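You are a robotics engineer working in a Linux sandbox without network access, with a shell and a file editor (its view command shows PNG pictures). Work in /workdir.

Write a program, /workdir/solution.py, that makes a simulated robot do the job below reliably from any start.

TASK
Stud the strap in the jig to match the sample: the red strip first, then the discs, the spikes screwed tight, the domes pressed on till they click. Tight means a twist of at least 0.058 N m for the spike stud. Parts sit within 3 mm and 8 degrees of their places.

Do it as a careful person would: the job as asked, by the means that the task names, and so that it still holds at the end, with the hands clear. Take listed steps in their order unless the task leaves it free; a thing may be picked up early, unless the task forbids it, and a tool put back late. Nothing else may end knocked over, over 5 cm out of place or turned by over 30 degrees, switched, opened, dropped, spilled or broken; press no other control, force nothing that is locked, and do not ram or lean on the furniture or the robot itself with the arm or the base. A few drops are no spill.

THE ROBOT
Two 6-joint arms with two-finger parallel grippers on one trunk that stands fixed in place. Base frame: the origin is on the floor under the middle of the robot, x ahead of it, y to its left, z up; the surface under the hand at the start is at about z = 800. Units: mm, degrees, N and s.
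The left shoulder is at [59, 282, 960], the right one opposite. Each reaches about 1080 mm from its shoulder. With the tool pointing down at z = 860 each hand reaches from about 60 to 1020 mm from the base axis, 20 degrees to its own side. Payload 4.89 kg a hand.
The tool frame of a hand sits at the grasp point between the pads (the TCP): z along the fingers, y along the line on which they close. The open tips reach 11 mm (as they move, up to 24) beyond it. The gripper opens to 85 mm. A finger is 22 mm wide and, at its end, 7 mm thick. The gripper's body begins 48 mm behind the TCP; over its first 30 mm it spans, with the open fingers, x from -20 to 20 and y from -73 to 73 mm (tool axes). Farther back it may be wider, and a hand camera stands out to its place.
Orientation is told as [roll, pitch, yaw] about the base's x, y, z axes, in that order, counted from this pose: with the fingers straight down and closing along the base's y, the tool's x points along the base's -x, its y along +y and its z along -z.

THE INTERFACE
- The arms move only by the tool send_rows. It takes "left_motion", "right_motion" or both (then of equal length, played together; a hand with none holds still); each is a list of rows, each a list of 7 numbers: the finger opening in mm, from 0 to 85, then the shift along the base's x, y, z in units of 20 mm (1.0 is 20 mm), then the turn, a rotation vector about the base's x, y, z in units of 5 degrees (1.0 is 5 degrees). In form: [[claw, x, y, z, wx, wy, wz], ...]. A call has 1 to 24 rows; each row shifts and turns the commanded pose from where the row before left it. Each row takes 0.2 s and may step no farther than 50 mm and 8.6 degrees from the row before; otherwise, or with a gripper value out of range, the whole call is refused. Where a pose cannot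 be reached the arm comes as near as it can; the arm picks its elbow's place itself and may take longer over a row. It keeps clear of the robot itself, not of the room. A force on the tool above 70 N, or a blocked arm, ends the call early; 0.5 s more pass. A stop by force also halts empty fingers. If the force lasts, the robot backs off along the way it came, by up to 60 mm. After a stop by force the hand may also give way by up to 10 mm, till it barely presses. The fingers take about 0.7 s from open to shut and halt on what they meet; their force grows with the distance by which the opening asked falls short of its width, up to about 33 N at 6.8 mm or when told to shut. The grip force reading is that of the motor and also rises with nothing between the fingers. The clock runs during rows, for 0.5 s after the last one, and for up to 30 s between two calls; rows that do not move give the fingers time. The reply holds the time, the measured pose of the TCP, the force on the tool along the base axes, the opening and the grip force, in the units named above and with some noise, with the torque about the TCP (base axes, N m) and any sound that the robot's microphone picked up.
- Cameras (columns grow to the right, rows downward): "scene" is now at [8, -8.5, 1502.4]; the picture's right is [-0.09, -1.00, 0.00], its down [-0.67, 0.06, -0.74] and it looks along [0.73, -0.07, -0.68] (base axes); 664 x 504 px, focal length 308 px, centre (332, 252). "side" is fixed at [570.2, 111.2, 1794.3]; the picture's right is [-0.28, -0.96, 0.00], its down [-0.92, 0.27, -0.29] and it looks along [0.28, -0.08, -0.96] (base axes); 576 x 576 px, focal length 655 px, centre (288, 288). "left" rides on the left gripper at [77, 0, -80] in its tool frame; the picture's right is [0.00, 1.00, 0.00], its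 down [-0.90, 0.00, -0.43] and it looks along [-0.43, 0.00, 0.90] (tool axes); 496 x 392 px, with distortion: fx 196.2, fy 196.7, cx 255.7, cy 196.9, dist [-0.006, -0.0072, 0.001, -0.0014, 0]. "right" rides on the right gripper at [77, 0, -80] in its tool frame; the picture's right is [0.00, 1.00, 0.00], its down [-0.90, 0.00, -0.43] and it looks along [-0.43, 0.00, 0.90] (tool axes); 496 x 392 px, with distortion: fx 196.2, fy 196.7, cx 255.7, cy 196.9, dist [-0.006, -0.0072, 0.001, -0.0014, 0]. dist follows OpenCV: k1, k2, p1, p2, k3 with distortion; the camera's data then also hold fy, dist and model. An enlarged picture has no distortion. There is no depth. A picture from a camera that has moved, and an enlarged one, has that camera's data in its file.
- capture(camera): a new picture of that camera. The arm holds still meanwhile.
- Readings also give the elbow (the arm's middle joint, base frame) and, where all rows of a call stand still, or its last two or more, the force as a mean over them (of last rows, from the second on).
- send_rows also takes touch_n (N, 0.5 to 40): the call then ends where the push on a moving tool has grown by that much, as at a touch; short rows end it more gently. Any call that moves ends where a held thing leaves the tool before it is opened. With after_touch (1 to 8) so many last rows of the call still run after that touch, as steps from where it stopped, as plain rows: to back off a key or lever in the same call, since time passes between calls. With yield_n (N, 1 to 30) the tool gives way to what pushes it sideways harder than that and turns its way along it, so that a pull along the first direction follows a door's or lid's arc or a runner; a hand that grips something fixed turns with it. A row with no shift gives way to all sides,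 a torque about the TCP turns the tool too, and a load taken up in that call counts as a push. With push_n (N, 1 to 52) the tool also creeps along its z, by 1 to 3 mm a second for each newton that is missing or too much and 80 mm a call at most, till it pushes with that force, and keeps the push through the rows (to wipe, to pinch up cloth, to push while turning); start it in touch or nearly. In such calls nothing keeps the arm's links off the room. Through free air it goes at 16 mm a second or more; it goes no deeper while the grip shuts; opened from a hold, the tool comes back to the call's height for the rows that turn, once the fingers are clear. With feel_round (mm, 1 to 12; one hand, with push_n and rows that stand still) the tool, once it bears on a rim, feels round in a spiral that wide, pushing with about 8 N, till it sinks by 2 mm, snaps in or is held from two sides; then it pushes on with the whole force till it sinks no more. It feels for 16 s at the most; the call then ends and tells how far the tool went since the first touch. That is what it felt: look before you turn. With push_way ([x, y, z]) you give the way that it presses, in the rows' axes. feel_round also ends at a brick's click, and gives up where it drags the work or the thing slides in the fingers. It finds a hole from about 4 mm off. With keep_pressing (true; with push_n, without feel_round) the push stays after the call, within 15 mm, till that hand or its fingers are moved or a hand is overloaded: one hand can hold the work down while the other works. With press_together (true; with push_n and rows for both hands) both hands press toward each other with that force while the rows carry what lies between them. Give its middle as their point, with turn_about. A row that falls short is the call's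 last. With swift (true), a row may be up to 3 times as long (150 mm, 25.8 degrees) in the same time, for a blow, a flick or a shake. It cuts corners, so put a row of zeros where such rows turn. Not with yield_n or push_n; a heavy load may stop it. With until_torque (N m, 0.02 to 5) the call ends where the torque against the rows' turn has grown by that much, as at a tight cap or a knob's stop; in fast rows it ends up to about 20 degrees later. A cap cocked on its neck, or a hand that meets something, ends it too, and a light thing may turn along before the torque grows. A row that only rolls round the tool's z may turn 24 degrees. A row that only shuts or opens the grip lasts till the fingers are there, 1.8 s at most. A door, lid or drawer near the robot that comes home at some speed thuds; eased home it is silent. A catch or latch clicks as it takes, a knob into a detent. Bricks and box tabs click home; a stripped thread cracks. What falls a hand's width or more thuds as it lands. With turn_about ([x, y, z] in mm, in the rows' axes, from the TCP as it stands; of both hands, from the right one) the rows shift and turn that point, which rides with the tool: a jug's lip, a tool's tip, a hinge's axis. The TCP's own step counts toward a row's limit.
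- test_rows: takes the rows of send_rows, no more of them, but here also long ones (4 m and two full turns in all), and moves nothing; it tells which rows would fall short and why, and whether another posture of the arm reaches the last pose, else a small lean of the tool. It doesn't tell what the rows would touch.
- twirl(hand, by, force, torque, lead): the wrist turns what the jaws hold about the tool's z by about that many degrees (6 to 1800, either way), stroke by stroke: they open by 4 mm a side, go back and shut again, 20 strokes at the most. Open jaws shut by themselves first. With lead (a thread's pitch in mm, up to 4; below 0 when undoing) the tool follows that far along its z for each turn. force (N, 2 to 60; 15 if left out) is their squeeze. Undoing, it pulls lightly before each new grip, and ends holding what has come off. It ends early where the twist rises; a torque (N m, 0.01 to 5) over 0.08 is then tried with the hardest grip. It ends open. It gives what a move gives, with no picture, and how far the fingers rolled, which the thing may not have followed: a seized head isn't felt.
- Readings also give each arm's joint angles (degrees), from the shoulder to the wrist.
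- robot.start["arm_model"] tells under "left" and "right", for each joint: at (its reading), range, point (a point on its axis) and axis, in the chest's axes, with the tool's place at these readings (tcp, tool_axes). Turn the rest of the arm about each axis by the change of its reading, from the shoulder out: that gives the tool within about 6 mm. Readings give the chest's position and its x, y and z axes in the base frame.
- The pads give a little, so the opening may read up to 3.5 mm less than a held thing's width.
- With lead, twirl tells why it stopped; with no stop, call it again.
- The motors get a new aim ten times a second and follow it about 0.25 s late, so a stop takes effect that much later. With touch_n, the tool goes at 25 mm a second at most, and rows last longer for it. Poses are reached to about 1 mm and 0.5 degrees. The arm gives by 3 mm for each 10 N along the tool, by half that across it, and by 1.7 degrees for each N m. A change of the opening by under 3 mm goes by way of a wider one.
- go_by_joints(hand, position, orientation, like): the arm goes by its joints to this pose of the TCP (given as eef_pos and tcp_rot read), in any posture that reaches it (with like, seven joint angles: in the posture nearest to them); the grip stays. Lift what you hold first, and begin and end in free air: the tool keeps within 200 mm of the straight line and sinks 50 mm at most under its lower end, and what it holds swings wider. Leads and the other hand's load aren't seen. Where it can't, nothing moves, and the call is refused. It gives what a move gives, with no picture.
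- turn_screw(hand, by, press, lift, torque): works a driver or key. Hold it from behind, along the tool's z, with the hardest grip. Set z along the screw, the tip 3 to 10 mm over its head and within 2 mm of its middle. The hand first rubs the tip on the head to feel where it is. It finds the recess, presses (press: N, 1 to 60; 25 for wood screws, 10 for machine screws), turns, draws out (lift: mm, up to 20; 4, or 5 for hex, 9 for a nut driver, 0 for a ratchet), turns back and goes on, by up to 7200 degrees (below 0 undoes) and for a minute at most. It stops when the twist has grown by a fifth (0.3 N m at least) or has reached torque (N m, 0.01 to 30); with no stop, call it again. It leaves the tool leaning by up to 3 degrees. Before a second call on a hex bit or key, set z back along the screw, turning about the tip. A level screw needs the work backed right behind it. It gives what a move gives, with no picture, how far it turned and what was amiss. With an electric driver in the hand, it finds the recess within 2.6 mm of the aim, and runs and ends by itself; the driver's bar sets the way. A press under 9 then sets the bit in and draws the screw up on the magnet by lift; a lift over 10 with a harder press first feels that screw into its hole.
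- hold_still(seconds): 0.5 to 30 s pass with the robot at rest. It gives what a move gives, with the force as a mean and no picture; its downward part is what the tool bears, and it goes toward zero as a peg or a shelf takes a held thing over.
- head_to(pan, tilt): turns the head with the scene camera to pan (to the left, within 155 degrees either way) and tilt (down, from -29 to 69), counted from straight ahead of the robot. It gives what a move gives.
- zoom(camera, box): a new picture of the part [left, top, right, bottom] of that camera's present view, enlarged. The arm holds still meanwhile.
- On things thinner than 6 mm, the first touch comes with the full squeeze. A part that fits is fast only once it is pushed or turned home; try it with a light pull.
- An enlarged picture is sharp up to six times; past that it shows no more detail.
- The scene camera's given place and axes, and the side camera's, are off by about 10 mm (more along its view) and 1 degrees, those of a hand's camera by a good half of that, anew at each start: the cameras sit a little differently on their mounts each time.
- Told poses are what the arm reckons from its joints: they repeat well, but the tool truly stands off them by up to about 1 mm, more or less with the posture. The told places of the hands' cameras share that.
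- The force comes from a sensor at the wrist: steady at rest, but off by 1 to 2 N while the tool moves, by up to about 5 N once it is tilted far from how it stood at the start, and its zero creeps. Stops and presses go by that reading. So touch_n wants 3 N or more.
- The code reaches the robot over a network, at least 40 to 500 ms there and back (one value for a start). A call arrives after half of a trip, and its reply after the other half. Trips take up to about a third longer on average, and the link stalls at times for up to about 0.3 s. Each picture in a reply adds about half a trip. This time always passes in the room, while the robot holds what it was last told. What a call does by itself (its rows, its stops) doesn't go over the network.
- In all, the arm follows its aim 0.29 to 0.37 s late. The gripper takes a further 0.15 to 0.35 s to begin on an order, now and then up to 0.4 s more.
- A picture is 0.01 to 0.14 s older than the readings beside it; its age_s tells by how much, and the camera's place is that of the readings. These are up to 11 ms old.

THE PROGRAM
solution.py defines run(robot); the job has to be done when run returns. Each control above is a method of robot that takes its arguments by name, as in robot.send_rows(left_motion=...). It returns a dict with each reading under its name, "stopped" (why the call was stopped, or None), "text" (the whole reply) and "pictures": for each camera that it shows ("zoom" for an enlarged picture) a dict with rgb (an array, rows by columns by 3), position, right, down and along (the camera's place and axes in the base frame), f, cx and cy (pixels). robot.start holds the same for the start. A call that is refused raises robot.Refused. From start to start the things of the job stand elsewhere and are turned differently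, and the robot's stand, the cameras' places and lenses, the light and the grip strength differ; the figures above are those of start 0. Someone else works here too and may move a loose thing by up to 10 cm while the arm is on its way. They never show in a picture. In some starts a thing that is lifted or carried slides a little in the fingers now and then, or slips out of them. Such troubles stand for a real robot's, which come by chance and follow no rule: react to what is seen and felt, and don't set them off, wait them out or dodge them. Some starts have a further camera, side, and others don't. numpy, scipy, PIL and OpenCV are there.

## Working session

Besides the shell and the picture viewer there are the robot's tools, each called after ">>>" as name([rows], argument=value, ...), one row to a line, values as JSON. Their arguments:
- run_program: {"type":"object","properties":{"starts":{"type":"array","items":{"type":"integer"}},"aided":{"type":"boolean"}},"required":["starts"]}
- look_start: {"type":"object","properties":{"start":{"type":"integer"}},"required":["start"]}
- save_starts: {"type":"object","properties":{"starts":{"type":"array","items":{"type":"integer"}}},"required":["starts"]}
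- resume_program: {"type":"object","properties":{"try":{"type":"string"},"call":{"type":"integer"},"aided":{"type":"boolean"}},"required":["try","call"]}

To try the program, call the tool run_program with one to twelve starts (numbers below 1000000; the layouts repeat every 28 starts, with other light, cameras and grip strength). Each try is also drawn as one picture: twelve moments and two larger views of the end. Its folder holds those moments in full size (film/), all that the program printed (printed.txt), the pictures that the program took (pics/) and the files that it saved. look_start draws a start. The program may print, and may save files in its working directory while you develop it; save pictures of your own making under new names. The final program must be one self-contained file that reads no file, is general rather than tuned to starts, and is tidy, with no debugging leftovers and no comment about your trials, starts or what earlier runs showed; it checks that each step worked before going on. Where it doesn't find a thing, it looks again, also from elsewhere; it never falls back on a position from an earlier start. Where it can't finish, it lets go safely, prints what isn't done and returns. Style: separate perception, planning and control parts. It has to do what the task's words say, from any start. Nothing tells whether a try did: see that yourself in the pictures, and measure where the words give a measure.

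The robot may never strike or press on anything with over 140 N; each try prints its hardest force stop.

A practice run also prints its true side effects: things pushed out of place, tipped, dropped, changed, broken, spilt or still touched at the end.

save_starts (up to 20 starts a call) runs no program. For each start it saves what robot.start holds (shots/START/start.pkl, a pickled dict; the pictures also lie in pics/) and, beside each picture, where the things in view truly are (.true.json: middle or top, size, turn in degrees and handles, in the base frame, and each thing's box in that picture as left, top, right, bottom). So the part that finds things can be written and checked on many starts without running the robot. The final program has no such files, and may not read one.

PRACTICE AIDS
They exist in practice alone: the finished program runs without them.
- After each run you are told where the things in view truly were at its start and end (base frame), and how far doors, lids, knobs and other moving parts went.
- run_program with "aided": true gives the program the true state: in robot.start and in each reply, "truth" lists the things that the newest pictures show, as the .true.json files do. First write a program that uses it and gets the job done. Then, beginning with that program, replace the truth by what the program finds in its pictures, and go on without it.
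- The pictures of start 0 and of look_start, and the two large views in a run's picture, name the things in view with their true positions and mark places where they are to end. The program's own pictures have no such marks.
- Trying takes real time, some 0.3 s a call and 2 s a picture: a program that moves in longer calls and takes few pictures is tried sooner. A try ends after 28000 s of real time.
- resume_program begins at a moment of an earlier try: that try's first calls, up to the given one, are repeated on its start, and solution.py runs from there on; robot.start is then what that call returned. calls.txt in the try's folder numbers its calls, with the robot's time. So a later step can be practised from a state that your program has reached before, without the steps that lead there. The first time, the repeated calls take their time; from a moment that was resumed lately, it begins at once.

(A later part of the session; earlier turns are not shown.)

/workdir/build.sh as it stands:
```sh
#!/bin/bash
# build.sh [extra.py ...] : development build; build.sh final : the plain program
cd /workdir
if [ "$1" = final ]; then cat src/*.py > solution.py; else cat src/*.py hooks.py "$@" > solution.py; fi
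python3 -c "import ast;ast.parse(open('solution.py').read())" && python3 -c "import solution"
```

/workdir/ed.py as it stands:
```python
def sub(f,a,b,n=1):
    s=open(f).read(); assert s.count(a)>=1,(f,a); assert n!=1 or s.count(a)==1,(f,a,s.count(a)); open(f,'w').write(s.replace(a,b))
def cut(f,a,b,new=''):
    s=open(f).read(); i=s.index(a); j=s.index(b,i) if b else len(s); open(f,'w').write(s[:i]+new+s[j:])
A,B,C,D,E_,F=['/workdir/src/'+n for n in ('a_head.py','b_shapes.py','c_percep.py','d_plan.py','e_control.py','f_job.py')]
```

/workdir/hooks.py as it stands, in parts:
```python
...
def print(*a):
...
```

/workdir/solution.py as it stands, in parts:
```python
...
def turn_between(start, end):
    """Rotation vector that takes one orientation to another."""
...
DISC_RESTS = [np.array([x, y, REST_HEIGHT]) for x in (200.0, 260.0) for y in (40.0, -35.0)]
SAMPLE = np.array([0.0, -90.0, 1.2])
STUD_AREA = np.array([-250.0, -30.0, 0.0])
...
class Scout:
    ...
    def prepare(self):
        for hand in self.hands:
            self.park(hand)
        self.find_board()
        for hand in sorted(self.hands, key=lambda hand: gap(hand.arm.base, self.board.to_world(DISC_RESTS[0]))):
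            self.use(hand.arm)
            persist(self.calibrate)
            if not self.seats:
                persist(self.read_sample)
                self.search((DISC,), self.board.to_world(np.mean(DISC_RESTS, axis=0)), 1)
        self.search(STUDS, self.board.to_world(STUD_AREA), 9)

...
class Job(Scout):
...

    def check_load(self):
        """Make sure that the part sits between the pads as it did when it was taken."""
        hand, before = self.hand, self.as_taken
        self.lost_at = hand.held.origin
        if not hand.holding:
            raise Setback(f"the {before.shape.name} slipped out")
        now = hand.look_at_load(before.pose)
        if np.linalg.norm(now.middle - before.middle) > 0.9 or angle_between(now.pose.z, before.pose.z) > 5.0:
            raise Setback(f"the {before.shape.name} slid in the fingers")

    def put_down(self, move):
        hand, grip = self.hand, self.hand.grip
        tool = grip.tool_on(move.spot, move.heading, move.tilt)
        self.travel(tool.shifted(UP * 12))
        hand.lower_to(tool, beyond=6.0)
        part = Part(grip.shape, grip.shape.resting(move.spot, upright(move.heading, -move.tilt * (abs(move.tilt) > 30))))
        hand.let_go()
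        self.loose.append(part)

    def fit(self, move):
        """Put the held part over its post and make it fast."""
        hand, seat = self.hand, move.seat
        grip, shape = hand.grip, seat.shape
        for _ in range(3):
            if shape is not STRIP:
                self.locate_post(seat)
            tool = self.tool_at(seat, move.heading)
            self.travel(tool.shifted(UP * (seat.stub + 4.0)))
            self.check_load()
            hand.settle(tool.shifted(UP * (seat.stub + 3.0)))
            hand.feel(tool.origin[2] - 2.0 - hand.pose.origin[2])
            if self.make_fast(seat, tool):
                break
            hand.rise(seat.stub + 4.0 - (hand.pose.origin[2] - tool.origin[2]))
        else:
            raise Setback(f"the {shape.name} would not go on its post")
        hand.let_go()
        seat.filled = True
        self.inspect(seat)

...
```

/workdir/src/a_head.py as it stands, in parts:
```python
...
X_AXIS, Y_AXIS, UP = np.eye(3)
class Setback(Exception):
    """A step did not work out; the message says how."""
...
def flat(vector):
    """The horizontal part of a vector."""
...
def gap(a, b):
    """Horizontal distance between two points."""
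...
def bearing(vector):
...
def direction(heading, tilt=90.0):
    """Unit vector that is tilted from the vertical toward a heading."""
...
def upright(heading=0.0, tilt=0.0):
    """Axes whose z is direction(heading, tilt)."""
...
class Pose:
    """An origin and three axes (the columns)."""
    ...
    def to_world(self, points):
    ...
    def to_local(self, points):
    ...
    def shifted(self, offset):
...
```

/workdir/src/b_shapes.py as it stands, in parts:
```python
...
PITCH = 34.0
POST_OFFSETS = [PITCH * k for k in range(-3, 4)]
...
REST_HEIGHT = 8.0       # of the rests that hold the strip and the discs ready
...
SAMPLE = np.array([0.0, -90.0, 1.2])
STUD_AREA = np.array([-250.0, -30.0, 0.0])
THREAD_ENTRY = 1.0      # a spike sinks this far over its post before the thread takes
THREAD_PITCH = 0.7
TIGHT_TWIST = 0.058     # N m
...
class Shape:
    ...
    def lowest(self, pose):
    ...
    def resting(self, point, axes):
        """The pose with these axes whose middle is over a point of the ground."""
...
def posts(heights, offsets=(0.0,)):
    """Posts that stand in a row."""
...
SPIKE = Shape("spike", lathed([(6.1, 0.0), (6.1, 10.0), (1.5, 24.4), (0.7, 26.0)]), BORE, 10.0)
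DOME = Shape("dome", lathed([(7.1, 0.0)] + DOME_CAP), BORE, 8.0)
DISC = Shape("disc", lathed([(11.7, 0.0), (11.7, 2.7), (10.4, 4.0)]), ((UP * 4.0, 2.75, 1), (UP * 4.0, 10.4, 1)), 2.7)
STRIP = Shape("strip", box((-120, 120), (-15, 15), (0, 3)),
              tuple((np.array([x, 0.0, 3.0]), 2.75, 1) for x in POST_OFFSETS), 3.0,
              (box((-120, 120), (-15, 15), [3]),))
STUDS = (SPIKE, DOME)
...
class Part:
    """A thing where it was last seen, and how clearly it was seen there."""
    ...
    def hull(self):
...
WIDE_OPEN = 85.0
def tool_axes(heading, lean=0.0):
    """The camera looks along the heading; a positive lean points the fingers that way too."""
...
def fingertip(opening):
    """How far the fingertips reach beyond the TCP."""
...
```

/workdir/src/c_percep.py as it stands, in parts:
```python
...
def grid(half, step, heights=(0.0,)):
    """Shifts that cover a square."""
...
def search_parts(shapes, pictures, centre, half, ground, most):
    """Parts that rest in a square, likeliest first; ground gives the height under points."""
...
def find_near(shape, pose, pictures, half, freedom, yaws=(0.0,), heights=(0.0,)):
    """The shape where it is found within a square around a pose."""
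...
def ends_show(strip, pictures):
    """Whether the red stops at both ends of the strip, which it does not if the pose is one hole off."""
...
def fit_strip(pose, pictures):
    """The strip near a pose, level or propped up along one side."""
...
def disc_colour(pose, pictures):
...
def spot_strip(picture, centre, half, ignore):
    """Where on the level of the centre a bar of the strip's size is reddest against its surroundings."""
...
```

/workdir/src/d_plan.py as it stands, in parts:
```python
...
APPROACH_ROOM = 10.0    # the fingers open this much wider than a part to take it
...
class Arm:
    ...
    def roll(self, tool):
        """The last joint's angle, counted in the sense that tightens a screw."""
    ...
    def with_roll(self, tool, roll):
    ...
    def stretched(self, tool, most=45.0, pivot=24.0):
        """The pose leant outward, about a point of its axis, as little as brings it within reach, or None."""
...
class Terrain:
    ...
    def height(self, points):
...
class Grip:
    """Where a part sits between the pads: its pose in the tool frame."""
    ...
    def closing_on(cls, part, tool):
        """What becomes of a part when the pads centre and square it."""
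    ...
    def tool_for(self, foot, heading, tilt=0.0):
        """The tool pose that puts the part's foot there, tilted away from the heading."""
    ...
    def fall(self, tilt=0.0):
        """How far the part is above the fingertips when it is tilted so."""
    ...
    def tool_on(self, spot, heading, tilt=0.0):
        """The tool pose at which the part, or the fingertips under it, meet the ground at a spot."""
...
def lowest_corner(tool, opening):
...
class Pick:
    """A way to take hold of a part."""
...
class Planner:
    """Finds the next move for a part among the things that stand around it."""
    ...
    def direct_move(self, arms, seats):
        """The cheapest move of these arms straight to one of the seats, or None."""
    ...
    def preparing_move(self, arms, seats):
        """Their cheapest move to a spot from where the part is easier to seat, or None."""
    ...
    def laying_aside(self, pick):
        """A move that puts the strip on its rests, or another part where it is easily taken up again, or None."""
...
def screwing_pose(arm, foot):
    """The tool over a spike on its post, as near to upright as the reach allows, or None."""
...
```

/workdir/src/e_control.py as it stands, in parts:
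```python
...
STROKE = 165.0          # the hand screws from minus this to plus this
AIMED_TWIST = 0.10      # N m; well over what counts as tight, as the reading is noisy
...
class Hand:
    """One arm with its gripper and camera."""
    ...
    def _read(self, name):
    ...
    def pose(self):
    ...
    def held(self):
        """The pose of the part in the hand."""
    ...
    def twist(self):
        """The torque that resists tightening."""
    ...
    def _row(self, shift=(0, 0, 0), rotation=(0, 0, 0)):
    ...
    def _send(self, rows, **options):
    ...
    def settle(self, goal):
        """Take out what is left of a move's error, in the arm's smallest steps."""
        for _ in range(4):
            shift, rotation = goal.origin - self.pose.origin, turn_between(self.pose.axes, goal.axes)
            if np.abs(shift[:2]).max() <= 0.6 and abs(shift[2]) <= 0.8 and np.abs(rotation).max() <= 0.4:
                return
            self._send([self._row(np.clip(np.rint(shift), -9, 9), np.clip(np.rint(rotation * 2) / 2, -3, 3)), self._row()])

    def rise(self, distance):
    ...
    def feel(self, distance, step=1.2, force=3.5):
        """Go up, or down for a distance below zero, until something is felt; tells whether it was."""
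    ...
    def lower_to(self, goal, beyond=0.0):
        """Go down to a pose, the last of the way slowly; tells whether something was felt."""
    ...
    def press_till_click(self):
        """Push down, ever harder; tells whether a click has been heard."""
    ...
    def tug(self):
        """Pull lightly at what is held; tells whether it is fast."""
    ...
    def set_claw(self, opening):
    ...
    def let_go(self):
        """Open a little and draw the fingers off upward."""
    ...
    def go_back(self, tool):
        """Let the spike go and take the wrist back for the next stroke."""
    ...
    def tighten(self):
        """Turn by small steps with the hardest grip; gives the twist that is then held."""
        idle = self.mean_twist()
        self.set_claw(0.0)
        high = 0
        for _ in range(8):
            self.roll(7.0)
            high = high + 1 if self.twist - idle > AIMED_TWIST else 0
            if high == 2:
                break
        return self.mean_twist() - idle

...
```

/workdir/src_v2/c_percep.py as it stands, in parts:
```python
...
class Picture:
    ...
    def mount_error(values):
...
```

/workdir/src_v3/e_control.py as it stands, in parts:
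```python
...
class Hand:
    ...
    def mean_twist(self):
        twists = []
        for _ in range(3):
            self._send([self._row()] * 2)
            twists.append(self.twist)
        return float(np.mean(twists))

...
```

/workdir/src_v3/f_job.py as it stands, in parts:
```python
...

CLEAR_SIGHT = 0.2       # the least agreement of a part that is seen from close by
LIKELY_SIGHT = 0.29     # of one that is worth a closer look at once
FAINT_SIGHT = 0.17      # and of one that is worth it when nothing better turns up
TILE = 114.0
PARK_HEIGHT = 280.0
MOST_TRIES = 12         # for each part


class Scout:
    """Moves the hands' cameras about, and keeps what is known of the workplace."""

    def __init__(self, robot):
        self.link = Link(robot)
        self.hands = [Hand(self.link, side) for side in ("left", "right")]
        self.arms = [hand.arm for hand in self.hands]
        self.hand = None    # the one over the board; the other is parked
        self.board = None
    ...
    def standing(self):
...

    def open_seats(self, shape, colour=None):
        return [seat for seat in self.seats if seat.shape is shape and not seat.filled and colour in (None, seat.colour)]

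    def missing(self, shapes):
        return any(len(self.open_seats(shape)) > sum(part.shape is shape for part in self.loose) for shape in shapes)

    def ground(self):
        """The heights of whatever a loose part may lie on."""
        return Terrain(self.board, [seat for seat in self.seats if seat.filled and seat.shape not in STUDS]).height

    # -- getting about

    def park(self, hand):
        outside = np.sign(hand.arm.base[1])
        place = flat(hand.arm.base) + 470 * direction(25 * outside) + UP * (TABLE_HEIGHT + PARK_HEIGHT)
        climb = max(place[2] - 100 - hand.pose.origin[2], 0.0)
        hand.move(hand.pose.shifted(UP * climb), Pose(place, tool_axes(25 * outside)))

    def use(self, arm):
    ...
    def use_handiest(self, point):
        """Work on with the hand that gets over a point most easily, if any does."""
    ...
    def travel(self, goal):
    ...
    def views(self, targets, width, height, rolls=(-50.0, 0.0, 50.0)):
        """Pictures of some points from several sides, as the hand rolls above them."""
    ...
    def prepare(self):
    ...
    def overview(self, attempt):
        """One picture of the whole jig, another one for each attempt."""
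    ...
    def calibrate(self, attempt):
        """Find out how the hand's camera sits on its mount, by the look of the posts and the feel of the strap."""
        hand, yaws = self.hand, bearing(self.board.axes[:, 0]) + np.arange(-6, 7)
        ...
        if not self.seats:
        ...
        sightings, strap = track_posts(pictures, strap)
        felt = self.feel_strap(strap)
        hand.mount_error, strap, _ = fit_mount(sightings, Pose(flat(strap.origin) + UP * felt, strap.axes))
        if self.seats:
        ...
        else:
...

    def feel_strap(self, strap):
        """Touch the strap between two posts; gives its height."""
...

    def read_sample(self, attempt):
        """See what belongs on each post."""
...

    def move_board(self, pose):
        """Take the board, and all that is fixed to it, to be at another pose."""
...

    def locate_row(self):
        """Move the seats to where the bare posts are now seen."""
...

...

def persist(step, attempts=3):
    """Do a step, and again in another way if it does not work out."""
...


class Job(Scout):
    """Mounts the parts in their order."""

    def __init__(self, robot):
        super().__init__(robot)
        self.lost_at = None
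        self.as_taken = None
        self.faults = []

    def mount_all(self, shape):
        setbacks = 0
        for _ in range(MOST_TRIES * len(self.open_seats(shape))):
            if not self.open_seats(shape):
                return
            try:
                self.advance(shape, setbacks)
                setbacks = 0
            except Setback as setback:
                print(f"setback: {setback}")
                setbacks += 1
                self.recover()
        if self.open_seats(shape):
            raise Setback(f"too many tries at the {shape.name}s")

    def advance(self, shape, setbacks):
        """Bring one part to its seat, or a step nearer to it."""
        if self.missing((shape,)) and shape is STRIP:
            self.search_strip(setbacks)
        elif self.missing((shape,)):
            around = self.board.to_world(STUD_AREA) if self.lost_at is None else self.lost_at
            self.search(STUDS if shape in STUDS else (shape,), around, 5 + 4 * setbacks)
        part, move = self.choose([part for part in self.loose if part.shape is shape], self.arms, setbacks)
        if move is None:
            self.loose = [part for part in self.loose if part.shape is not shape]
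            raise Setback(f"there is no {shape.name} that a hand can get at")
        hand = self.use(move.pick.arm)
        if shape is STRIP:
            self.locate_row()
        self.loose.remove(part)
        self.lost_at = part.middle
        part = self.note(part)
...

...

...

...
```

```bash
cd /workdir && cat > e2.py <<'EOF'
from ed import *
sub(E_,'''        high = 0
        for _ in range(8):
            self.roll(7.0)
            high = high + 1 if self.twist - idle > AIMED_TWIST else 0
            if high == 2:
                break
''','''        for _ in range(8):
            self.roll(7.0)
            if self.twist - idle > AIMED_TWIST:
                break
''')
sub(E_,'''        for _ in range(4):
            self._send([self._row()])
            twists''','''        for _ in range(3):
            self._send([self._row()])
            twists''')
# ---- job
cut(F,"CLEAR_SIGHT =","class Scout",'''CLEAR_SIGHT = 0.2       # the least agreement of a part that is seen from close by
CLEAR_STRIP = 0.38      # and of the strip, whose long edges fit many things
LIKELY_SIGHT = 0.29     # of a part that is worth a closer look at once
FAINT_SIGHT = 0.17      # and of one that is worth it when nothing better turns up
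TILE = 114.0
PARK_HEIGHT = 280.0
MOST_TRIES = 14         # to fill one seat
MOST_SEARCHES = 4       # in a row that find nothing
MOST_TIME = 9000.0


''')
cut(F,"    def missing(self","    def ground(self",'''    def missing(self, shapes):
        wanted = Counter((seat.shape, seat.colour) for seat in self.seats if seat.shape in shapes and not seat.filled)
        return bool(wanted - Counter((part.shape, part.colour) for part in self.loose))

    def usable(self, shape):
        return [part for part in self.loose if part.shape is shape and self.open_seats(shape, part.colour)]

    def on_jig(self, part):
        return bool((np.abs(self.board.to_local(part.hull)[:, :2]) < (125, 22)).all(1).any())

    def on_sample(self, places):
        return (np.abs(self.board.to_local(places) - SAMPLE)[..., :2] < (135, 24)).all(-1)

''')
sub(F,"def open_seats(self, shape, colour=None):","def open_seats(self, shape, colour=None):")
sub(F,'''        felt = self.feel_strap(strap)
''','''        spots = strap.to_world(np.outer([-1.5, 1.5], X_AXIS) * PITCH)
        felt = self.touch(min(spots, key=lambda spot: gap(spot, hand.arm.base)), strap.axes[:, 1])
''')
cut(F,"    def feel_strap(","    def read_sample",'''    def touch(self, spot, across):
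        """Touch a spot between two posts with the shut fingers, their broad side across the row; gives its height."""
        hand = self.hand
        heading = bearing(across * np.copysign(1.0, across @ (spot - hand.arm.base)))
        tool = hand.arm.stretched(Pose(spot + UP * (fingertip(0.0) + 5), tool_axes(heading)))
        if tool is None:
            raise Setback("the strap is out of reach")
        hand.claw = 0.0
        self.travel(tool.shifted(UP * 30))
        touched = hand.lower_to(tool, beyond=20.0)
        felt = lowest_corner(hand.pose, 0.0)
        hand.rise(25.0)
        if not touched or abs(felt - spot[2]) > 8.0:
            raise Setback("the strap was not felt where it was expected")
        return felt

''')
cut(F,"    def locate_row(","def persist(",'''    def locate(self, seat):
        """Move the seats to where this one's posts are now seen; tells whether they could be made out."""
        if seat.shape is STRIP:
            row = posts([post.shape.height for post in self.posts], POST_OFFSETS)
            pictures = self.views(seat.pose.to_world([[-68, 0, 6], [68, 0, 6]]), 120, 70, (-45.0, 0.0, 45.0))
            seen = find_near(row, seat.pose, pictures, 7, (2, 2, 3, 0.05, 0.3, 1), (-1.4, -0.7, 0, 0.7, 1.4))
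            board = Pose(flat(seen.pose.origin) + UP * self.board.origin[2], upright(bearing(seen.pose.axes[:, 0])))
        else:
            pictures = self.views([seat.pose.origin + UP * seat.stub / 2], 55, seat.stub / 2 + (65 if self.hand.grip else 50))
            seen = find_near(posts([seat.stub]), seat.pose, pictures, 5, (1.5, 1.5, 1.5, 0.01, 0.01, 0.01))
            board = self.board.shifted(flat(seen.pose.origin - seat.pose.origin))
        if seen.score > CLEAR_SIGHT:
            self.move_board(board)
        return seen.score > CLEAR_SIGHT

    # -- finding loose parts

    def search(self, shapes, around, most, attempt=0):
        """Look for what is missing, in ever wider circles, and at last at whatever faintly seemed to be it."""
        places = self.board.to_local(around) * [1, 1, 0] + grid(5 * TILE, TILE) + (attempt % 2) * TILE / 2 * (X_AXIS + Y_AXIS)
        places = self.board.to_world(places[(np.abs(places[:, :2] - (-60, 0)) < (470, 290)).all(1)])
        rolls, doubts = np.array([-50.0, 0.0, 50.0]) + 25 * (0, 1, -1)[attempt % 3], []
        for tile in sorted(places, key=lambda place: gap(place, around))[:most]:
            if self.missing(shapes) and self.use_handiest(tile):
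                pictures = self.views([tile + UP * 5], 175, 130, rolls)
                sightings = search_parts(shapes, pictures, tile, TILE / 2 + 3, self.ground(), 10)
                doubts += [seen for seen in sightings if FAINT_SIGHT < seen.score <= LIKELY_SIGHT]
                self.follow_up([seen for seen in sightings if seen.score > LIKELY_SIGHT], shapes)
        self.follow_up(doubts, shapes)

    def follow_up(self, sightings, shapes):
        for seen in sorted(filter(self.is_new, sightings), key=lambda seen: -seen.score)[:25]:
            if self.missing(shapes) and self.is_new(seen) and self.use_handiest(seen.middle):
                self.note(seen)

    def search_strip(self, attempt):
        self.use_handiest(self.board.origin)
        seen = spot_strip(self.overview(attempt % 4), self.board.origin + UP * REST_HEIGHT, 330, self.on_sample)
        if self.use_handiest(seen.middle):
            self.note(seen)

    def is_new(self, seen):
        alike = STUDS if seen.shape in STUDS else (seen.shape,)
        return all(gap(seen.middle, known.middle) > 11 for known in self.standing() if known.shape in alike)

    def note(self, guess):
        """Look closely at where a part seems to be; gives the loose part that is there, if any, and keeps it in mind."""
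        self.loose.append(guess)
        try:
            seen = self.see_strip(guess) if guess.shape is STRIP else self.see_small_part(guess)
        finally:
            self.loose.remove(guess)
        if seen is None or not self.is_new(seen) or self.on_sample(seen.middle) and seen.shape is STRIP:
            return None
        for seat in self.open_seats(seen.shape, seen.colour):
            if seen.shape not in STUDS and sits_on(seen, seat):
                seat.filled = True
                return None
        self.loose.append(seen)
        return seen

    def see_strip(self, guess, rolls=(-45.0, 0.0, 45.0)):
        pictures = self.views(guess.pose.to_world([[-62, 0, 3], [62, 0, 3]]), 150, 80, rolls)
        seen = fit_strip(guess.pose, pictures)
        return seen if seen.score > CLEAR_STRIP and ends_show(seen, pictures) else None

    def see_small_part(self, guess):
        pictures, ground = self.views([guess.middle], 60, 55), self.ground()
        sightings = search_parts(STUDS if guess.shape in STUDS else (DISC,), pictures, guess.middle, 12, ground, 2)
        for seen in sightings:
            seen.colour = disc_colour(seen.pose, pictures) if seen.shape is DISC else ""
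        sightings = [seen for seen in sightings if seen.score > CLEAR_SIGHT and seen.colour != "red"]
        if not sightings:
            return None
        seen = min(sightings, key=lambda seen: gap(seen.middle, guess.middle) - 30 * seen.score)
        if seen.shape is DISC and not seen.propped:
            seen.pose = Pose(seen.middle - UP * DISC.height / 2)
        afloat = seen.shape.lowest(seen.pose) - ground(seen.middle)
        if abs(afloat) < 3.0 and not seen.propped:
            seen.pose = seen.pose.shifted(UP * (np.clip(afloat, 0.0, 1.0) - afloat))
        return seen


def sits_on(part, seat):
    offset = part.pose.origin - seat.pose.origin
    if part.shape is STRIP:
        ends = [gap(end, seat.pose.origin + X_AXIS * 0) for end in part.pose.to_world(np.outer([-1, 1], X_AXIS) * 0)]
    return np.hypot(*offset[:2]) < 3.0 and abs(offset[2]) < 1.8 and part.pose.tilt < (1.2 if part.shape is STRIP else 7.0)


''')
EOF
python3 e2.py; grep -h "inspect strip" runs/01[89]*/log.txt | cut -c1-170 | head -30;  grep -h "inspect disc" runs/01[789]*/log.txt | cut -c18-170 | head -12
```

```text
[ 248| 416|c214]   inspect strip 0.43 at [-0.3  0.   5. ] tilt 0 err [-0.3 -0.1 -0.5] true tilt 0 off [ 0.03  0.26 -0.49] tilt 0.1
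[ 642|1008|c563]   inspect strip 0.45 at [0.  0.5 4.8] tilt 0 err [-0.1 -0.7 -0.7] true tilt 0 off [-0.47  0.02 -0.72] tilt 0.1
[ 281| 504|c255]   inspect strip 0.46 at [0.3 0.2 4.8] tilt 0 err [0.9 0.2 0.3] true tilt 0 off [ 0.21 -0.33 -0.67] tilt 0.4
[ 268| 469|c217]   inspect strip 0.43 at [0.2 0.  4.9] tilt 1 err [ 0.1 -1.1 -0.9] true tilt 0 off [ 0.04 -0.21 -0.64] tilt 0.7
[ 290| 475|c228]   inspect strip 0.31 at [-0.6  0.3  7.3] tilt 3 NO TRUTH off [-0.25 -0.58  1.76] tilt 2.7
[ 330| 558|c265]   inspect strip 0.34 at [-0.3  0.8  6.2] tilt 1 NO TRUTH off [-0.75 -0.33  0.71] tilt 1.0
[ 644|1032|c621]   inspect strip 0.39 at [-0.3 -0.6  5.2] tilt 0 err [ 0.2 -0.  -0.5] true tilt 0 off [ 0.56 -0.29 -0.31] tilt 0.0
[ 466| 788|c405]   inspect strip 0.46 at [0.1 0.  5.2] tilt 0 err [-0.1  0.6 -1. ] true tilt 0 off [ 0.03 -0.07 -0.26] tilt 0.2
[ 476| 857|c415]   inspect strip 0.43 at [ 0.3 -0.2  5.2] tilt 0 err [-0.3 -0.2  0.3] true tilt 0 off [-0.19 -0.29 -0.34] tilt 0.0
  inspect disc 0.21 at [102.2  -1.    9.8] tilt 8 err [-1.2 -0.8  0.3] true tilt 0 off [-1.28 -0.11  0.79] tilt 8.0
  inspect disc 0.32 at [33.8  0.7  8.9] tilt 1 err [ 0.6  0.5 -0.6] true tilt 0 off [ 0.7  0.2 -0.1] tilt 0.5
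  inspect disc 0.23 at [102.   -0.2   9. ] tilt 10 err [ 0.4  0.3 -0.5] true tilt 0 off [-0.59 -0.    0.08] tilt 10.4
   inspect disc 0.22 at [102.2  -1.2   9.8] tilt 8 err [-1.  -0.6  0.3] true tilt 0 off [-1.47 -0.14  0.84] tilt 7.8
   inspect disc 0.20 at [102.3  -0.4   9.6] tilt 6 err [-0.2 -0.8  0.1] true tilt 0 off [-0.63 -0.24  0.6 ] tilt 6.1
   inspect disc 0.18 at [-102.6   -1.2    9.7] tilt 7 err [-0.7 -0.6  0.2] true tilt 0 off [-1.43  0.71  0.67] tilt 7.3
   inspect disc 0.21 at [-101.6    0.2    8.8] tilt 6 err [-0.7 -0.5 -0.7] true tilt 0 off [ 0.01 -0.34 -0.18] tilt 5.7
   inspect disc 0.34 at [-33.7  -0.2   9.3] tilt 1 err [-0.6 -0.3 -0.2] true tilt 180 off [-0.18 -0.32  0.34] tilt 0.6
  inspect disc 0.26 at [101.2   0.2   8.8] tilt 3 err [-0.7 -0.6 -0.7] true tilt 0 off [-0.21 -0.68 -0.25] tilt 3.0
  inspect disc 0.32 at [33.5 -0.1  9.4] tilt 0 err [-0.5 -0.4 -0.1] true tilt 0 off [ 0.09 -0.53  0.36] tilt 0.5
  inspect disc 0.28 at [-102.     0.5    8.9] tilt 1 err [-0.3  0.3 -0.5] true tilt 0 off [-0.54  0.02 -0.1 ] tilt 0.6
  inspect disc 0.38 at [34.6 -0.   9.3] tilt 1 err [0.6 0.  0.8] true tilt 0 off [-0.01 -0.57  0.3 ] tilt 0.6
```

```bash
cd /workdir && cat > e3.py <<'EOF'
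from ed import *
cut(F,"def sits_on(","def persist(",'''def sits_on(part, seat):
    offset = part.pose.origin - seat.pose.origin
    if part.shape is STRIP and (part.pose.tilt > 1.2 or offset[2] > 1.0 or abs(part.pose.axes[:, 0] @ seat.pose.axes[:, 0]) < 0.99):
        return False
    return np.hypot(*offset[:2]) < 3.0 and abs(offset[2]) < 1.8 and part.pose.tilt < 7.0


''')
cut(F,"class Job(Scout):","",'''class Job(Scout):
    """Mounts the parts in their order."""

    def __init__(self, robot):
        super().__init__(robot)
        self.lost_at = None     # where a part was last known to be before it went missing
        self.searches = 0
        self.faults = []

    def mount_all(self, shape):
        while self.open_seats(shape):
            self.mount_one(shape)

    def mount_one(self, shape):
        count, self.searches = len(self.open_seats(shape)), 0
        for tries in range(MOST_TRIES):
            if self.searches > MOST_SEARCHES or self.link.readings["t"] > MOST_TIME:
                break
            try:
                self.find(shape)
                if len(self.open_seats(shape)) == count:
                    self.advance(shape, whim=max(tries - 2, 0) / 2)
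            except Setback as setback:
                print(f"setback: {setback}")
                self.recover()
            if len(self.open_seats(shape)) < count:
                return
        raise Setback(f"a {shape.name} could not be mounted")

    def find(self, shape):
        """Look for a part that has just gone missing, and search widely if there is none to go on with."""
        shapes = STUDS if shape in STUDS else (shape,)
        around = self.board.to_world(STUD_AREA) if self.lost_at is None else self.lost_at
        if self.lost_at is not None and shape is not STRIP and not self.searches:
            self.searches += self.missing(shapes)
            self.search(shapes, around, 9)
        if self.open_seats(shape) and not self.usable(shape):
            self.searches += 1
            if shape is STRIP:
                self.search_strip(self.searches - 1)
            else:
                self.search(shapes, around, 50, self.searches)

    def advance(self, shape, whim):
        """Bring one part to its seat, or a step nearer to it."""
        part, move = self.choose(shape, whim)
        hand = self.use(move.pick.arm)
        if move.seat:
            self.locate(move.seat)
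        self.loose.remove(part)
        self.lost_at, self.searches = part.middle, 0
        part = self.note(part)
        if part not in self.usable(shape):
            raise Setback(f"a {shape.name} is no longer where it was")
        planner, seats = self.planner(part, whim), self.open_seats(shape, part.colour)
        move = planner.direct_move([hand.arm], [move.seat]) if move.seat in seats else None
        if move is None and not planner.direct_move(self.arms, seats):
            move = planner.preparing_move([hand.arm], seats)
        if move is not None:
            self.take(part, move.pick)
            if move.seat:
                self.fit(move)
            else:
                self.put_down(move)

    def planner(self, part, whim=0.0):
        return Planner(self.arms, self.board, part, self.standing(), whim)

    def choose(self, shape, whim):
        """The part that is best moved next, and its move. What lies on the jig goes first."""
        parts = self.usable(shape)
        for group in (list(filter(self.on_jig, parts)), parts):
            planners = [self.planner(part, whim) for part in group]
            for plan in (Planner.direct_move, Planner.preparing_move):
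                options = [(planner.part, plan(planner, self.arms, self.open_seats(shape, planner.part.colour))) for planner in planners]
                options = [(part, move) for part, move in options if move]
                if options:
                    return min(options, key=lambda option: option[1].cost + 0.7 * (option[1].pick.arm is not self.hand.arm))
        self.loose = [part for part in self.loose if part not in parts]
        raise Setback(f"there is no {shape.name} that a hand can get at")

    def take(self, part, pick):
        hand = self.hand
        hand.claw = pick.grip.width + APPROACH_ROOM
        self.travel(pick.tool.shifted(UP * (part.hull[:, 2].max() + 7 - lowest_corner(pick.tool, hand.claw))))
        if hand.lower_to(pick.tool) and hand.pose.origin[2] > pick.tool.origin[2] + 2.0:
            raise Setback(f"the fingers met something above the {part.shape.name}")
        hand.settle(Pose(flat(pick.tool.origin) + UP * hand.pose.origin[2], pick.tool.axes))
        hand.grip = Grip.closing_on(part, hand.pose)
        hand.set_claw(0.0)
        if not hand.holding or hand.feel(8.0, step=2.0, force=6.0) or not hand.holding:
            hand.let_go()
            raise Setback(f"the {part.shape.name} did not come up with the fingers")
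        self.loose.remove(part)

    def carry(self, goal):
        self.travel(goal)
        if not self.hand.holding:
            raise Setback(f"the {self.hand.grip.shape.name} slipped out")

    def put_down(self, move):
        hand, grip = self.hand, self.hand.grip
        tool = grip.tool_on(move.spot, move.heading, move.tilt)
        self.carry(tool.shifted(UP * 12))
        hand.lower_to(tool, beyond=6.0)
        tilt = move.tilt if grip.shape in STUDS and abs(move.tilt) > 30 else 0.0
        self.loose.append(Part(grip.shape, grip.shape.resting(move.spot, upright(move.heading, -tilt)), colour=grip.colour))
        hand.let_go()

    def fit(self, move):
        """Put the held part over its post and make it fast."""
        hand, seat = self.hand, move.seat
        for attempt in range(2):
            if attempt and seat.shape is not STRIP:
                self.locate(seat)
            tool = self.tool_at(seat, move.heading)
            self.carry(tool.shifted(UP * (seat.stub + 4.0)))
            hand.settle(tool.shifted(UP * (seat.stub + 3.0)))
            self.link.clicked = False
            hand.feel(tool.origin[2] - 2.0 - hand.pose.origin[2])
            if not hand.holding or self.make_fast(seat, tool):
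                break
            hand.rise(seat.stub + 4.0 - (hand.pose.origin[2] - tool.origin[2]))
        else:
            raise Setback(f"the {seat.shape.name} would not go on its post")
        hand.let_go()
        seat.filled = True
        self.inspect(seat)

    def tool_at(self, seat, heading):
        """The tool pose at which the held part is home on its seat."""
        hand, foot = self.hand, seat.pose.origin
        if seat.shape is SPIKE:
            axes = hand.arm.with_roll(screwing_pose(hand.arm, foot), -STROKE).axes
            return Pose(foot - axes @ hand.grip.pose.origin, axes)
        if seat.shape is STRIP:
            heading = bearing(seat.pose.axes[:, 0] * np.sign(direction(heading) @ seat.pose.axes[:, 0]))
        return hand.grip.tool_for(foot, heading)

    def make_fast(self, seat, tool):
        """Tells whether the part has gone over its post and, if it is a stud, is now fast on it."""
        hand = self.hand
        proud = hand.pose.origin[2] - tool.origin[2]
        if seat.shape is SPIKE:
            return self.screw(seat, tool)
        if seat.shape is DOME:
            return self.link.clicked or proud < seat.stub - 1.8 and hand.press_till_click()
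        return proud < min(max(hand.grip.fall(), 0.0) + 3.0, seat.stub - 3.0)

    def screw(self, seat, tool):
        """Tells whether the thread has taken; if so, the spike is run down and tightened."""
        hand = self.hand
        hand.rise(-0.7)
        hand.stroke()
        if not hand.tug():
            hand.set_claw(0.0)
            return False
        axis = Pose(seat.pose.origin - tool.z * hand.grip.pose.origin[2], tool.axes)
        travel, advance, twists = seat.stub - THREAD_ENTRY, THREAD_PITCH * STROKE / 180, []
        for stroke in range(1, int(travel / advance) + 7):
            hand.go_back(axis.shifted(UP * max(travel - advance * stroke, 0.5)))
            if advance * stroke >= travel:
                twists.append(hand.tighten())
                if is_tight(twists):
                    print(f"a spike is tight at {twists[-1]:.3f} N m")
                    return True
            hand.stroke()
        self.faults.append("tightening a spike")
        return True

    def inspect(self, seat):
        """Make sure by sight that a part sits on its seat."""
        shape = seat.shape
        for rolls in ((-40.0, 40.0), (-70.0, 0.0, 70.0)):
            if shape is STRIP:
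                pictures = self.views(seat.pose.to_world([[-62, 0, 3], [62, 0, 3]]), 150, 80, rolls)
            else:
                pictures = self.views([seat.middle], 60, 55, rolls)
            seen = find_near(shape, seat.pose, pictures, 4, (2, 2, 3, 4, 4, 2), heights=(0, 2, 4))
            there = seen.score > CLEAR_SIGHT and (shape is not STRIP or ends_show(seen, pictures))
            if there and sits_on(seen, seat):
                return
            if there and shape is STRIP and len(rolls) == 2:
                for along in (-1.5, 1.5):
                    self.touch(seat.pose.to_world([along * PITCH, 0, STRIP.height]), seat.pose.axes[:, 1])
        seat.filled, self.lost_at = False, seat.middle
        raise Setback(f"the {shape.name} does not sit on its seat")

    def recover(self):
        """Free the hand after a setback."""
        hand = self.hand
        for _ in range(2):
            try:
                if hand.holding and not hand.feel(10.0, step=2.5, force=6.0):
                    part = Part(hand.grip.shape, hand.held)
                    move = self.planner(part).laying_aside(Pick(hand.arm, hand.pose, hand.grip, 0.0))
                    if move:
                        return self.put_down(move)
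            except Setback as setback:
                print(f"setback: {setback}")
        if hand.grip:
            self.lost_at = hand.held.origin
        if hand.claw < WIDE_OPEN:
            hand.let_go()


def is_tight(twists):
    """One measurement has to be well over the mark; the mean of three is surer."""
    return twists[-1] > TIGHT_TWIST + 0.015 or len(twists) >= 3 and np.mean(twists[-3:]) > TIGHT_TWIST + 0.004


def run(robot):
    job = Job(robot)
    try:
        job.prepare()
        for shape in (STRIP, DISC, SPIKE, DOME):
            job.mount_all(shape)
    except Setback as setback:
        print(f"gave up: {setback}")
    undone = [seat.shape.name for seat in job.seats if not seat.filled] if job.seats else ["the whole job"]
    undone += job.faults
    print("not done: " + ", ".join(undone) if undone else "the strap is studded like the sample")
    try:
        if job.hand:
            job.park(job.hand)
    except Setback as setback:
        print(f"setback: {setback}")
''')
EOF
python3 e3.py
```

```text
(no output)
```

```bash
cd /workdir && cat > e4.py <<'EOF'
from ed import *
cut(F,"        self.lost_at = None     # where","        self.faults = []",'''        self.losses = {}        # for each shape, where one last went missing
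        self.just_lost = False
        self.searches = 0
''')
cut(F,"    def find(self, shape):","    def advance(",'''    def lose(self, shape, place):
        self.losses[shape], self.just_lost = place, True

    def find(self, shape):
        """Look for a part that has just gone missing, and search widely if there is none to go on with."""
        shapes, home = (STUDS, STUD_AREA) if shape in STUDS else ((shape,), DISC_AREA)
        around = self.losses.get(shape, self.board.to_world(home))
        if self.just_lost and shape is not STRIP:
            self.just_lost = False
            self.search(shapes, around, 9)
        if self.open_seats(shape) and not self.usable(shape):
            self.searches += 1
            if shape is STRIP:
                self.search_strip(self.searches - 1)
            else:
                self.search(shapes, around, 50, self.searches)

''')
sub(F,'''        self.loose.remove(part)
        self.lost_at, self.searches = part.middle, 0
        part = self.note(part)
        if part not in self.usable(shape):
''','''        self.loose.remove(part)
        self.searches, place, part = 0, part.middle, self.note(part)
        if part not in self.usable(shape):
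            self.lose(shape, place)
''')
sub(F,'''        self.travel(goal)
        if not self.hand.holding:
            raise Setback(f"the {self.hand.grip.shape.name} slipped out")
''','''XX''')
cut(F,"    def carry(self, goal):","    def put_down",'''    def check_load(self):
        if not self.hand.holding:
            raise Setback(f"the {self.hand.grip.shape.name} slipped out")

''')
sub(F,'''        self.carry(tool.shifted(UP * 12))
''','''        self.travel(tool.shifted(UP * 12))
        self.check_load()
''')
sub(F,"self.carry(tool.shifted(UP * (seat.stub + 4.0)))","self.travel(tool.shifted(UP * (seat.stub + 4.0)))\n            self.check_load()")
sub(F,'''            if not hand.holding or self.make_fast(seat, tool):
''','''            self.check_load()
            if self.make_fast(seat, tool):
''')
sub(F,'''        seat.filled, self.lost_at = False, seat.middle
        raise Setback(f"the {shape.name} does not sit on its seat")
''','''        if shape in STUDS:
            self.faults.append(f"a {shape.name} that is fast but not seen to sit well")
            return
        seat.filled = False
        self.lose(shape, seat.middle)
        raise Setback(f"the {shape.name} does not sit on its seat")
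''')
sub(F,"            self.lost_at = hand.held.origin\n","            self.lose(hand.grip.shape, hand.held.origin)\n")
sub(F,"self.board.to_world(np.mean(DISC_RESTS, axis=0))","self.board.to_world(DISC_AREA)")
sub(B,"SAMPLE = np","DISC_AREA = np.mean(DISC_RESTS, axis=0)\nSAMPLE = np")
sub(F,"def open_seats(self, shape, colour=None):","def open_seats(self, shape, colour=None):")
EOF
python3 e4.py
cat > hooks.py <<'EOF'


# ================================================================ development only
import time as _time, traceback as _tb, pickle as _pk, random as _rnd
np.set_printoptions(precision=2, suppress=True, linewidth=200)
_T0 = _time.time()
_CAP = 5200
_INJECT = 0.0
class _Cap(BaseException): pass
class _Spy:
    def __init__(s, r):
        s._r = r; s.start = r.start; s.Refused = r.Refused; s.truth = {}; s.last_truth = []; s.t = 0; s.npic = 0; s.calls = 0; s.inject = 0; s.ninj = 0
    def __getattr__(s, n):
        f = getattr(s._r, n)
        def g(**k):
            if _time.time() - _T0 > _CAP: raise _Cap()
            h = _JOB and _JOB.hand
            if n == 'send_rows' and h and h.grip and h.claw == 0 and len(k) == 1 and _tb.extract_stack()[-5].name == 'move' and s.ninj < 5 and _rnd.random() < s.inject:
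                key, rows = next(iter(k.items())); c = _rnd.randint(1, len(rows))
                if c <= 19:
                    s.ninj += 1; w = h.grip.width + 4
                    f(**{key: rows[:c] + [[0.0] * 7] + [[w] + [0.0] * 6] * 4}); r = f(**{key: [[0.0] * 7]}); s.calls += 2
                    r = dict(r); r['stopped'] = 'the held thing left the tool (INJECTED)'; _log('      ! INJECTED', h.grip.shape.name, _JOB.board.to_local(r[h.side + '_eef_pos']).round())
                    return r
            r = f(**k); s.calls += 1
            if 't' in r: s.t = r['t']
            if r.get('pictures'):
                s.npic += 1
                T = r.get('truth') or []; s.last_truth = T if isinstance(T, list) else T['things']
            st = r.get('stopped') or ''
            if 'changed by as much' in st: st = ''
            if st or r.get('heard'):
                _log('      !', st[:90], r.get('heard') or '')
            return r
        return g
_SPY = None; _JOB = None; _REC = []
_print = print
def _log(*a):
    with open('log.txt', 'a') as f: _print('[%4.0f|%4.0f|c%d]' % (_SPY.t, _time.time() - _T0, _SPY.calls), *a, file=f)
def print(*a):
    _log('>>>', *a)
    if not str(a[0]).startswith('a spike is tight'): _print('%.0f' % _SPY.t, *a, flush=True)
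def _truth(name, near, r=30):
    L = [t for t in _SPY.last_truth if name in t['name'] and 'board' not in t['name'] and gap(t['centre'], near) < r]
    return min(L, key=lambda t: gap(t['centre'], near), default=None)
_NAME = {'spike': 'spike stud', 'dome': 'dome stud', 'disc': 'concho', 'strip': 'red leather'}
def _cmp(p):
    if p is None: return 'None'
    t = _truth(_NAME[p.shape.name], p.middle)
    s = '%s%s %.2f at %s tilt %.0f' % (p.shape.name, ' ' + p.colour if p.colour else '', p.score, _JOB.board.to_local(p.middle).round(1), p.pose.tilt)
    return s + (' err %s true tilt %s' % ((p.middle - t['centre']).round(1), t.get('tilt')) if t else '')
def _hs(h): return 'g%.1f/%.0f F%s' % (h.opening, h._read('grip_force'), h._read('force'))
def _wrap(cls, name, before=None, after=None):
    f = getattr(cls, name)
    def g(self, *a, **k):
        if before: before(self, *a, **k)
        r = f(self, *a, **k)
        if after: after(self, r, *a, **k)
        return r
    setattr(cls, name, g)
def _rec(kind, pics, **k):
    _REC.append(dict(kind=kind, board=(_JOB.board.origin, _JOB.board.axes), truth=_SPY.last_truth, pics=[(p.index, p.camera.origin, p.camera.axes, p.focal, p.centre) for p in pics], **k))
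    _pk.dump(_REC, open('rec.pkl', 'wb'))
_wrap(Hand, 'look', after=lambda s, r, *a: setattr(r, 'index', _SPY.npic))
_wrap(Scout, 'views', after=lambda s, r, targets, width, *a, **k: _rec('views', r, targets=np.array(targets), width=width, caller=_tb.extract_stack()[-3].name))
_wrap(Scout, 'calibrate', after=lambda s, r, a: _log('cal', s.hand.side, s.hand.mount_error.origin, turn_between(np.eye(3), s.hand.mount_error.axes), 'board', s.board.origin, 'herr %.2f' % s.hand.height_error))
_wrap(Scout, 'touch', after=lambda s, r, spot, a: _log('  touch', spot, 'felt %.2f' % r))
_wrap(Scout, 'read_sample', after=lambda s, r, a: _log('sample', [p.colour or '%s %.2f' % (p.shape.name, p.score) for p in s.sample]))
def _cl(s, r, p, *a): _log('  close', s.hand.side, 'guess %s %.2f t%.0f %s ->' % (p.shape.name, p.score, p.pose.tilt, s.board.to_local(p.middle)[:2].round()), _cmp(r))
_wrap(Scout, 'see_strip', after=_cl); _wrap(Scout, 'see_small_part', after=_cl)
_wrap(Scout, 'search', before=lambda s, sh, around, most, *a: _log('search', [x.name for x in sh], s.board.to_local(around).round(), most))
def _mv(s, part, pick): _log('take', s.hand.side, part.shape.name, 'lean %.0f head %.0f x %.1f hold %.1f' % (np.degrees(np.arcsin(-pick.tool.axes[2, 0])), bearing(-pick.tool.axes[:, 0]), pick.grip.pose.origin[0], pick.grip.hold))
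_wrap(Job, 'take', before=_mv, after=lambda s, r, *a: _log('  taken', _hs(s.hand), s.hand.grip.pose.origin))
_wrap(Job, 'put_down', before=lambda s, m: _log('put down', s.board.to_local(m.spot)[:2], 'head %.0f tilt %.0f fall %.1f' % (m.heading, m.tilt, s.hand.grip.fall(m.tilt))))
_wrap(Job, 'make_fast', before=lambda s, seat, tool: _log('  down at', s.board.to_local(seat.pose.origin)[0].round(), 'off', s.hand.pose.origin - tool.origin, 'fall %.1f lean %.1f' % (s.hand.grip.fall(), 180 - tool.tilt), _hs(s.hand)), after=lambda s, r, *a: r or _log('  NOT FAST'))
_wrap(Hand, 'tug', after=lambda s, r: _log('  tug', r, _hs(s)))
_TW = []
_tw = Hand.twist.fget
def _twist(s):
    r = _tw(s); _TW.append(r); return r
Hand.twist = property(_twist)
_wrap(Hand, 'tighten', before=lambda s: _TW.clear(), after=lambda s, r: _log('  tighten %.3f' % r, np.array(_TW), 'roll %.0f' % s.arm.roll(s.pose), _hs(s)))
_fn = find_near
def find_near(shape, pose, pictures, *a, **k):
    r = _fn(shape, pose, pictures, *a, **k); who = _tb.extract_stack()[-2].name
    if who == 'inspect': _log('  inspect', _cmp(r), 'off', r.pose.origin - pose.origin, 'tilt %.1f' % r.pose.tilt)
    elif who in ('locate', 'read_sample'): _log('  ', who, '%.2f' % r.score, r.pose.origin - pose.origin)
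    return r
_run = run
_init = Job.__init__
def _ini(s, r):
    global _JOB
    _init(s, r); _JOB = s
Job.__init__ = _ini
def run(robot):
    global _SPY, _T0
    _T0 = _time.time(); _SPY = _Spy(robot)
    _rnd.seed()
    if _rnd.random() < _INJECT: _SPY.inject = 0.25
    _log('inject', _SPY.inject)
    try: _run(_SPY)
    except _Cap: print('CAP')
    except Exception: print(_tb.format_exc())
    print('end', _SPY.npic, 'pictures', 'inject', _SPY.ninj)
EOF
./build.sh && python3 -m pyflakes solution.py 2>&1 | head; grep -n "link.send\|def _send\|def send\|def call" src/e_control.py
```

```text
python3.13: No module named pyflakes
17:    def call(self, control, **arguments):
23:    def send(self, side, rows, **options):
80:    def _send(self, rows, **options):
81:        return self.link.send(self.side, rows, **options)
```

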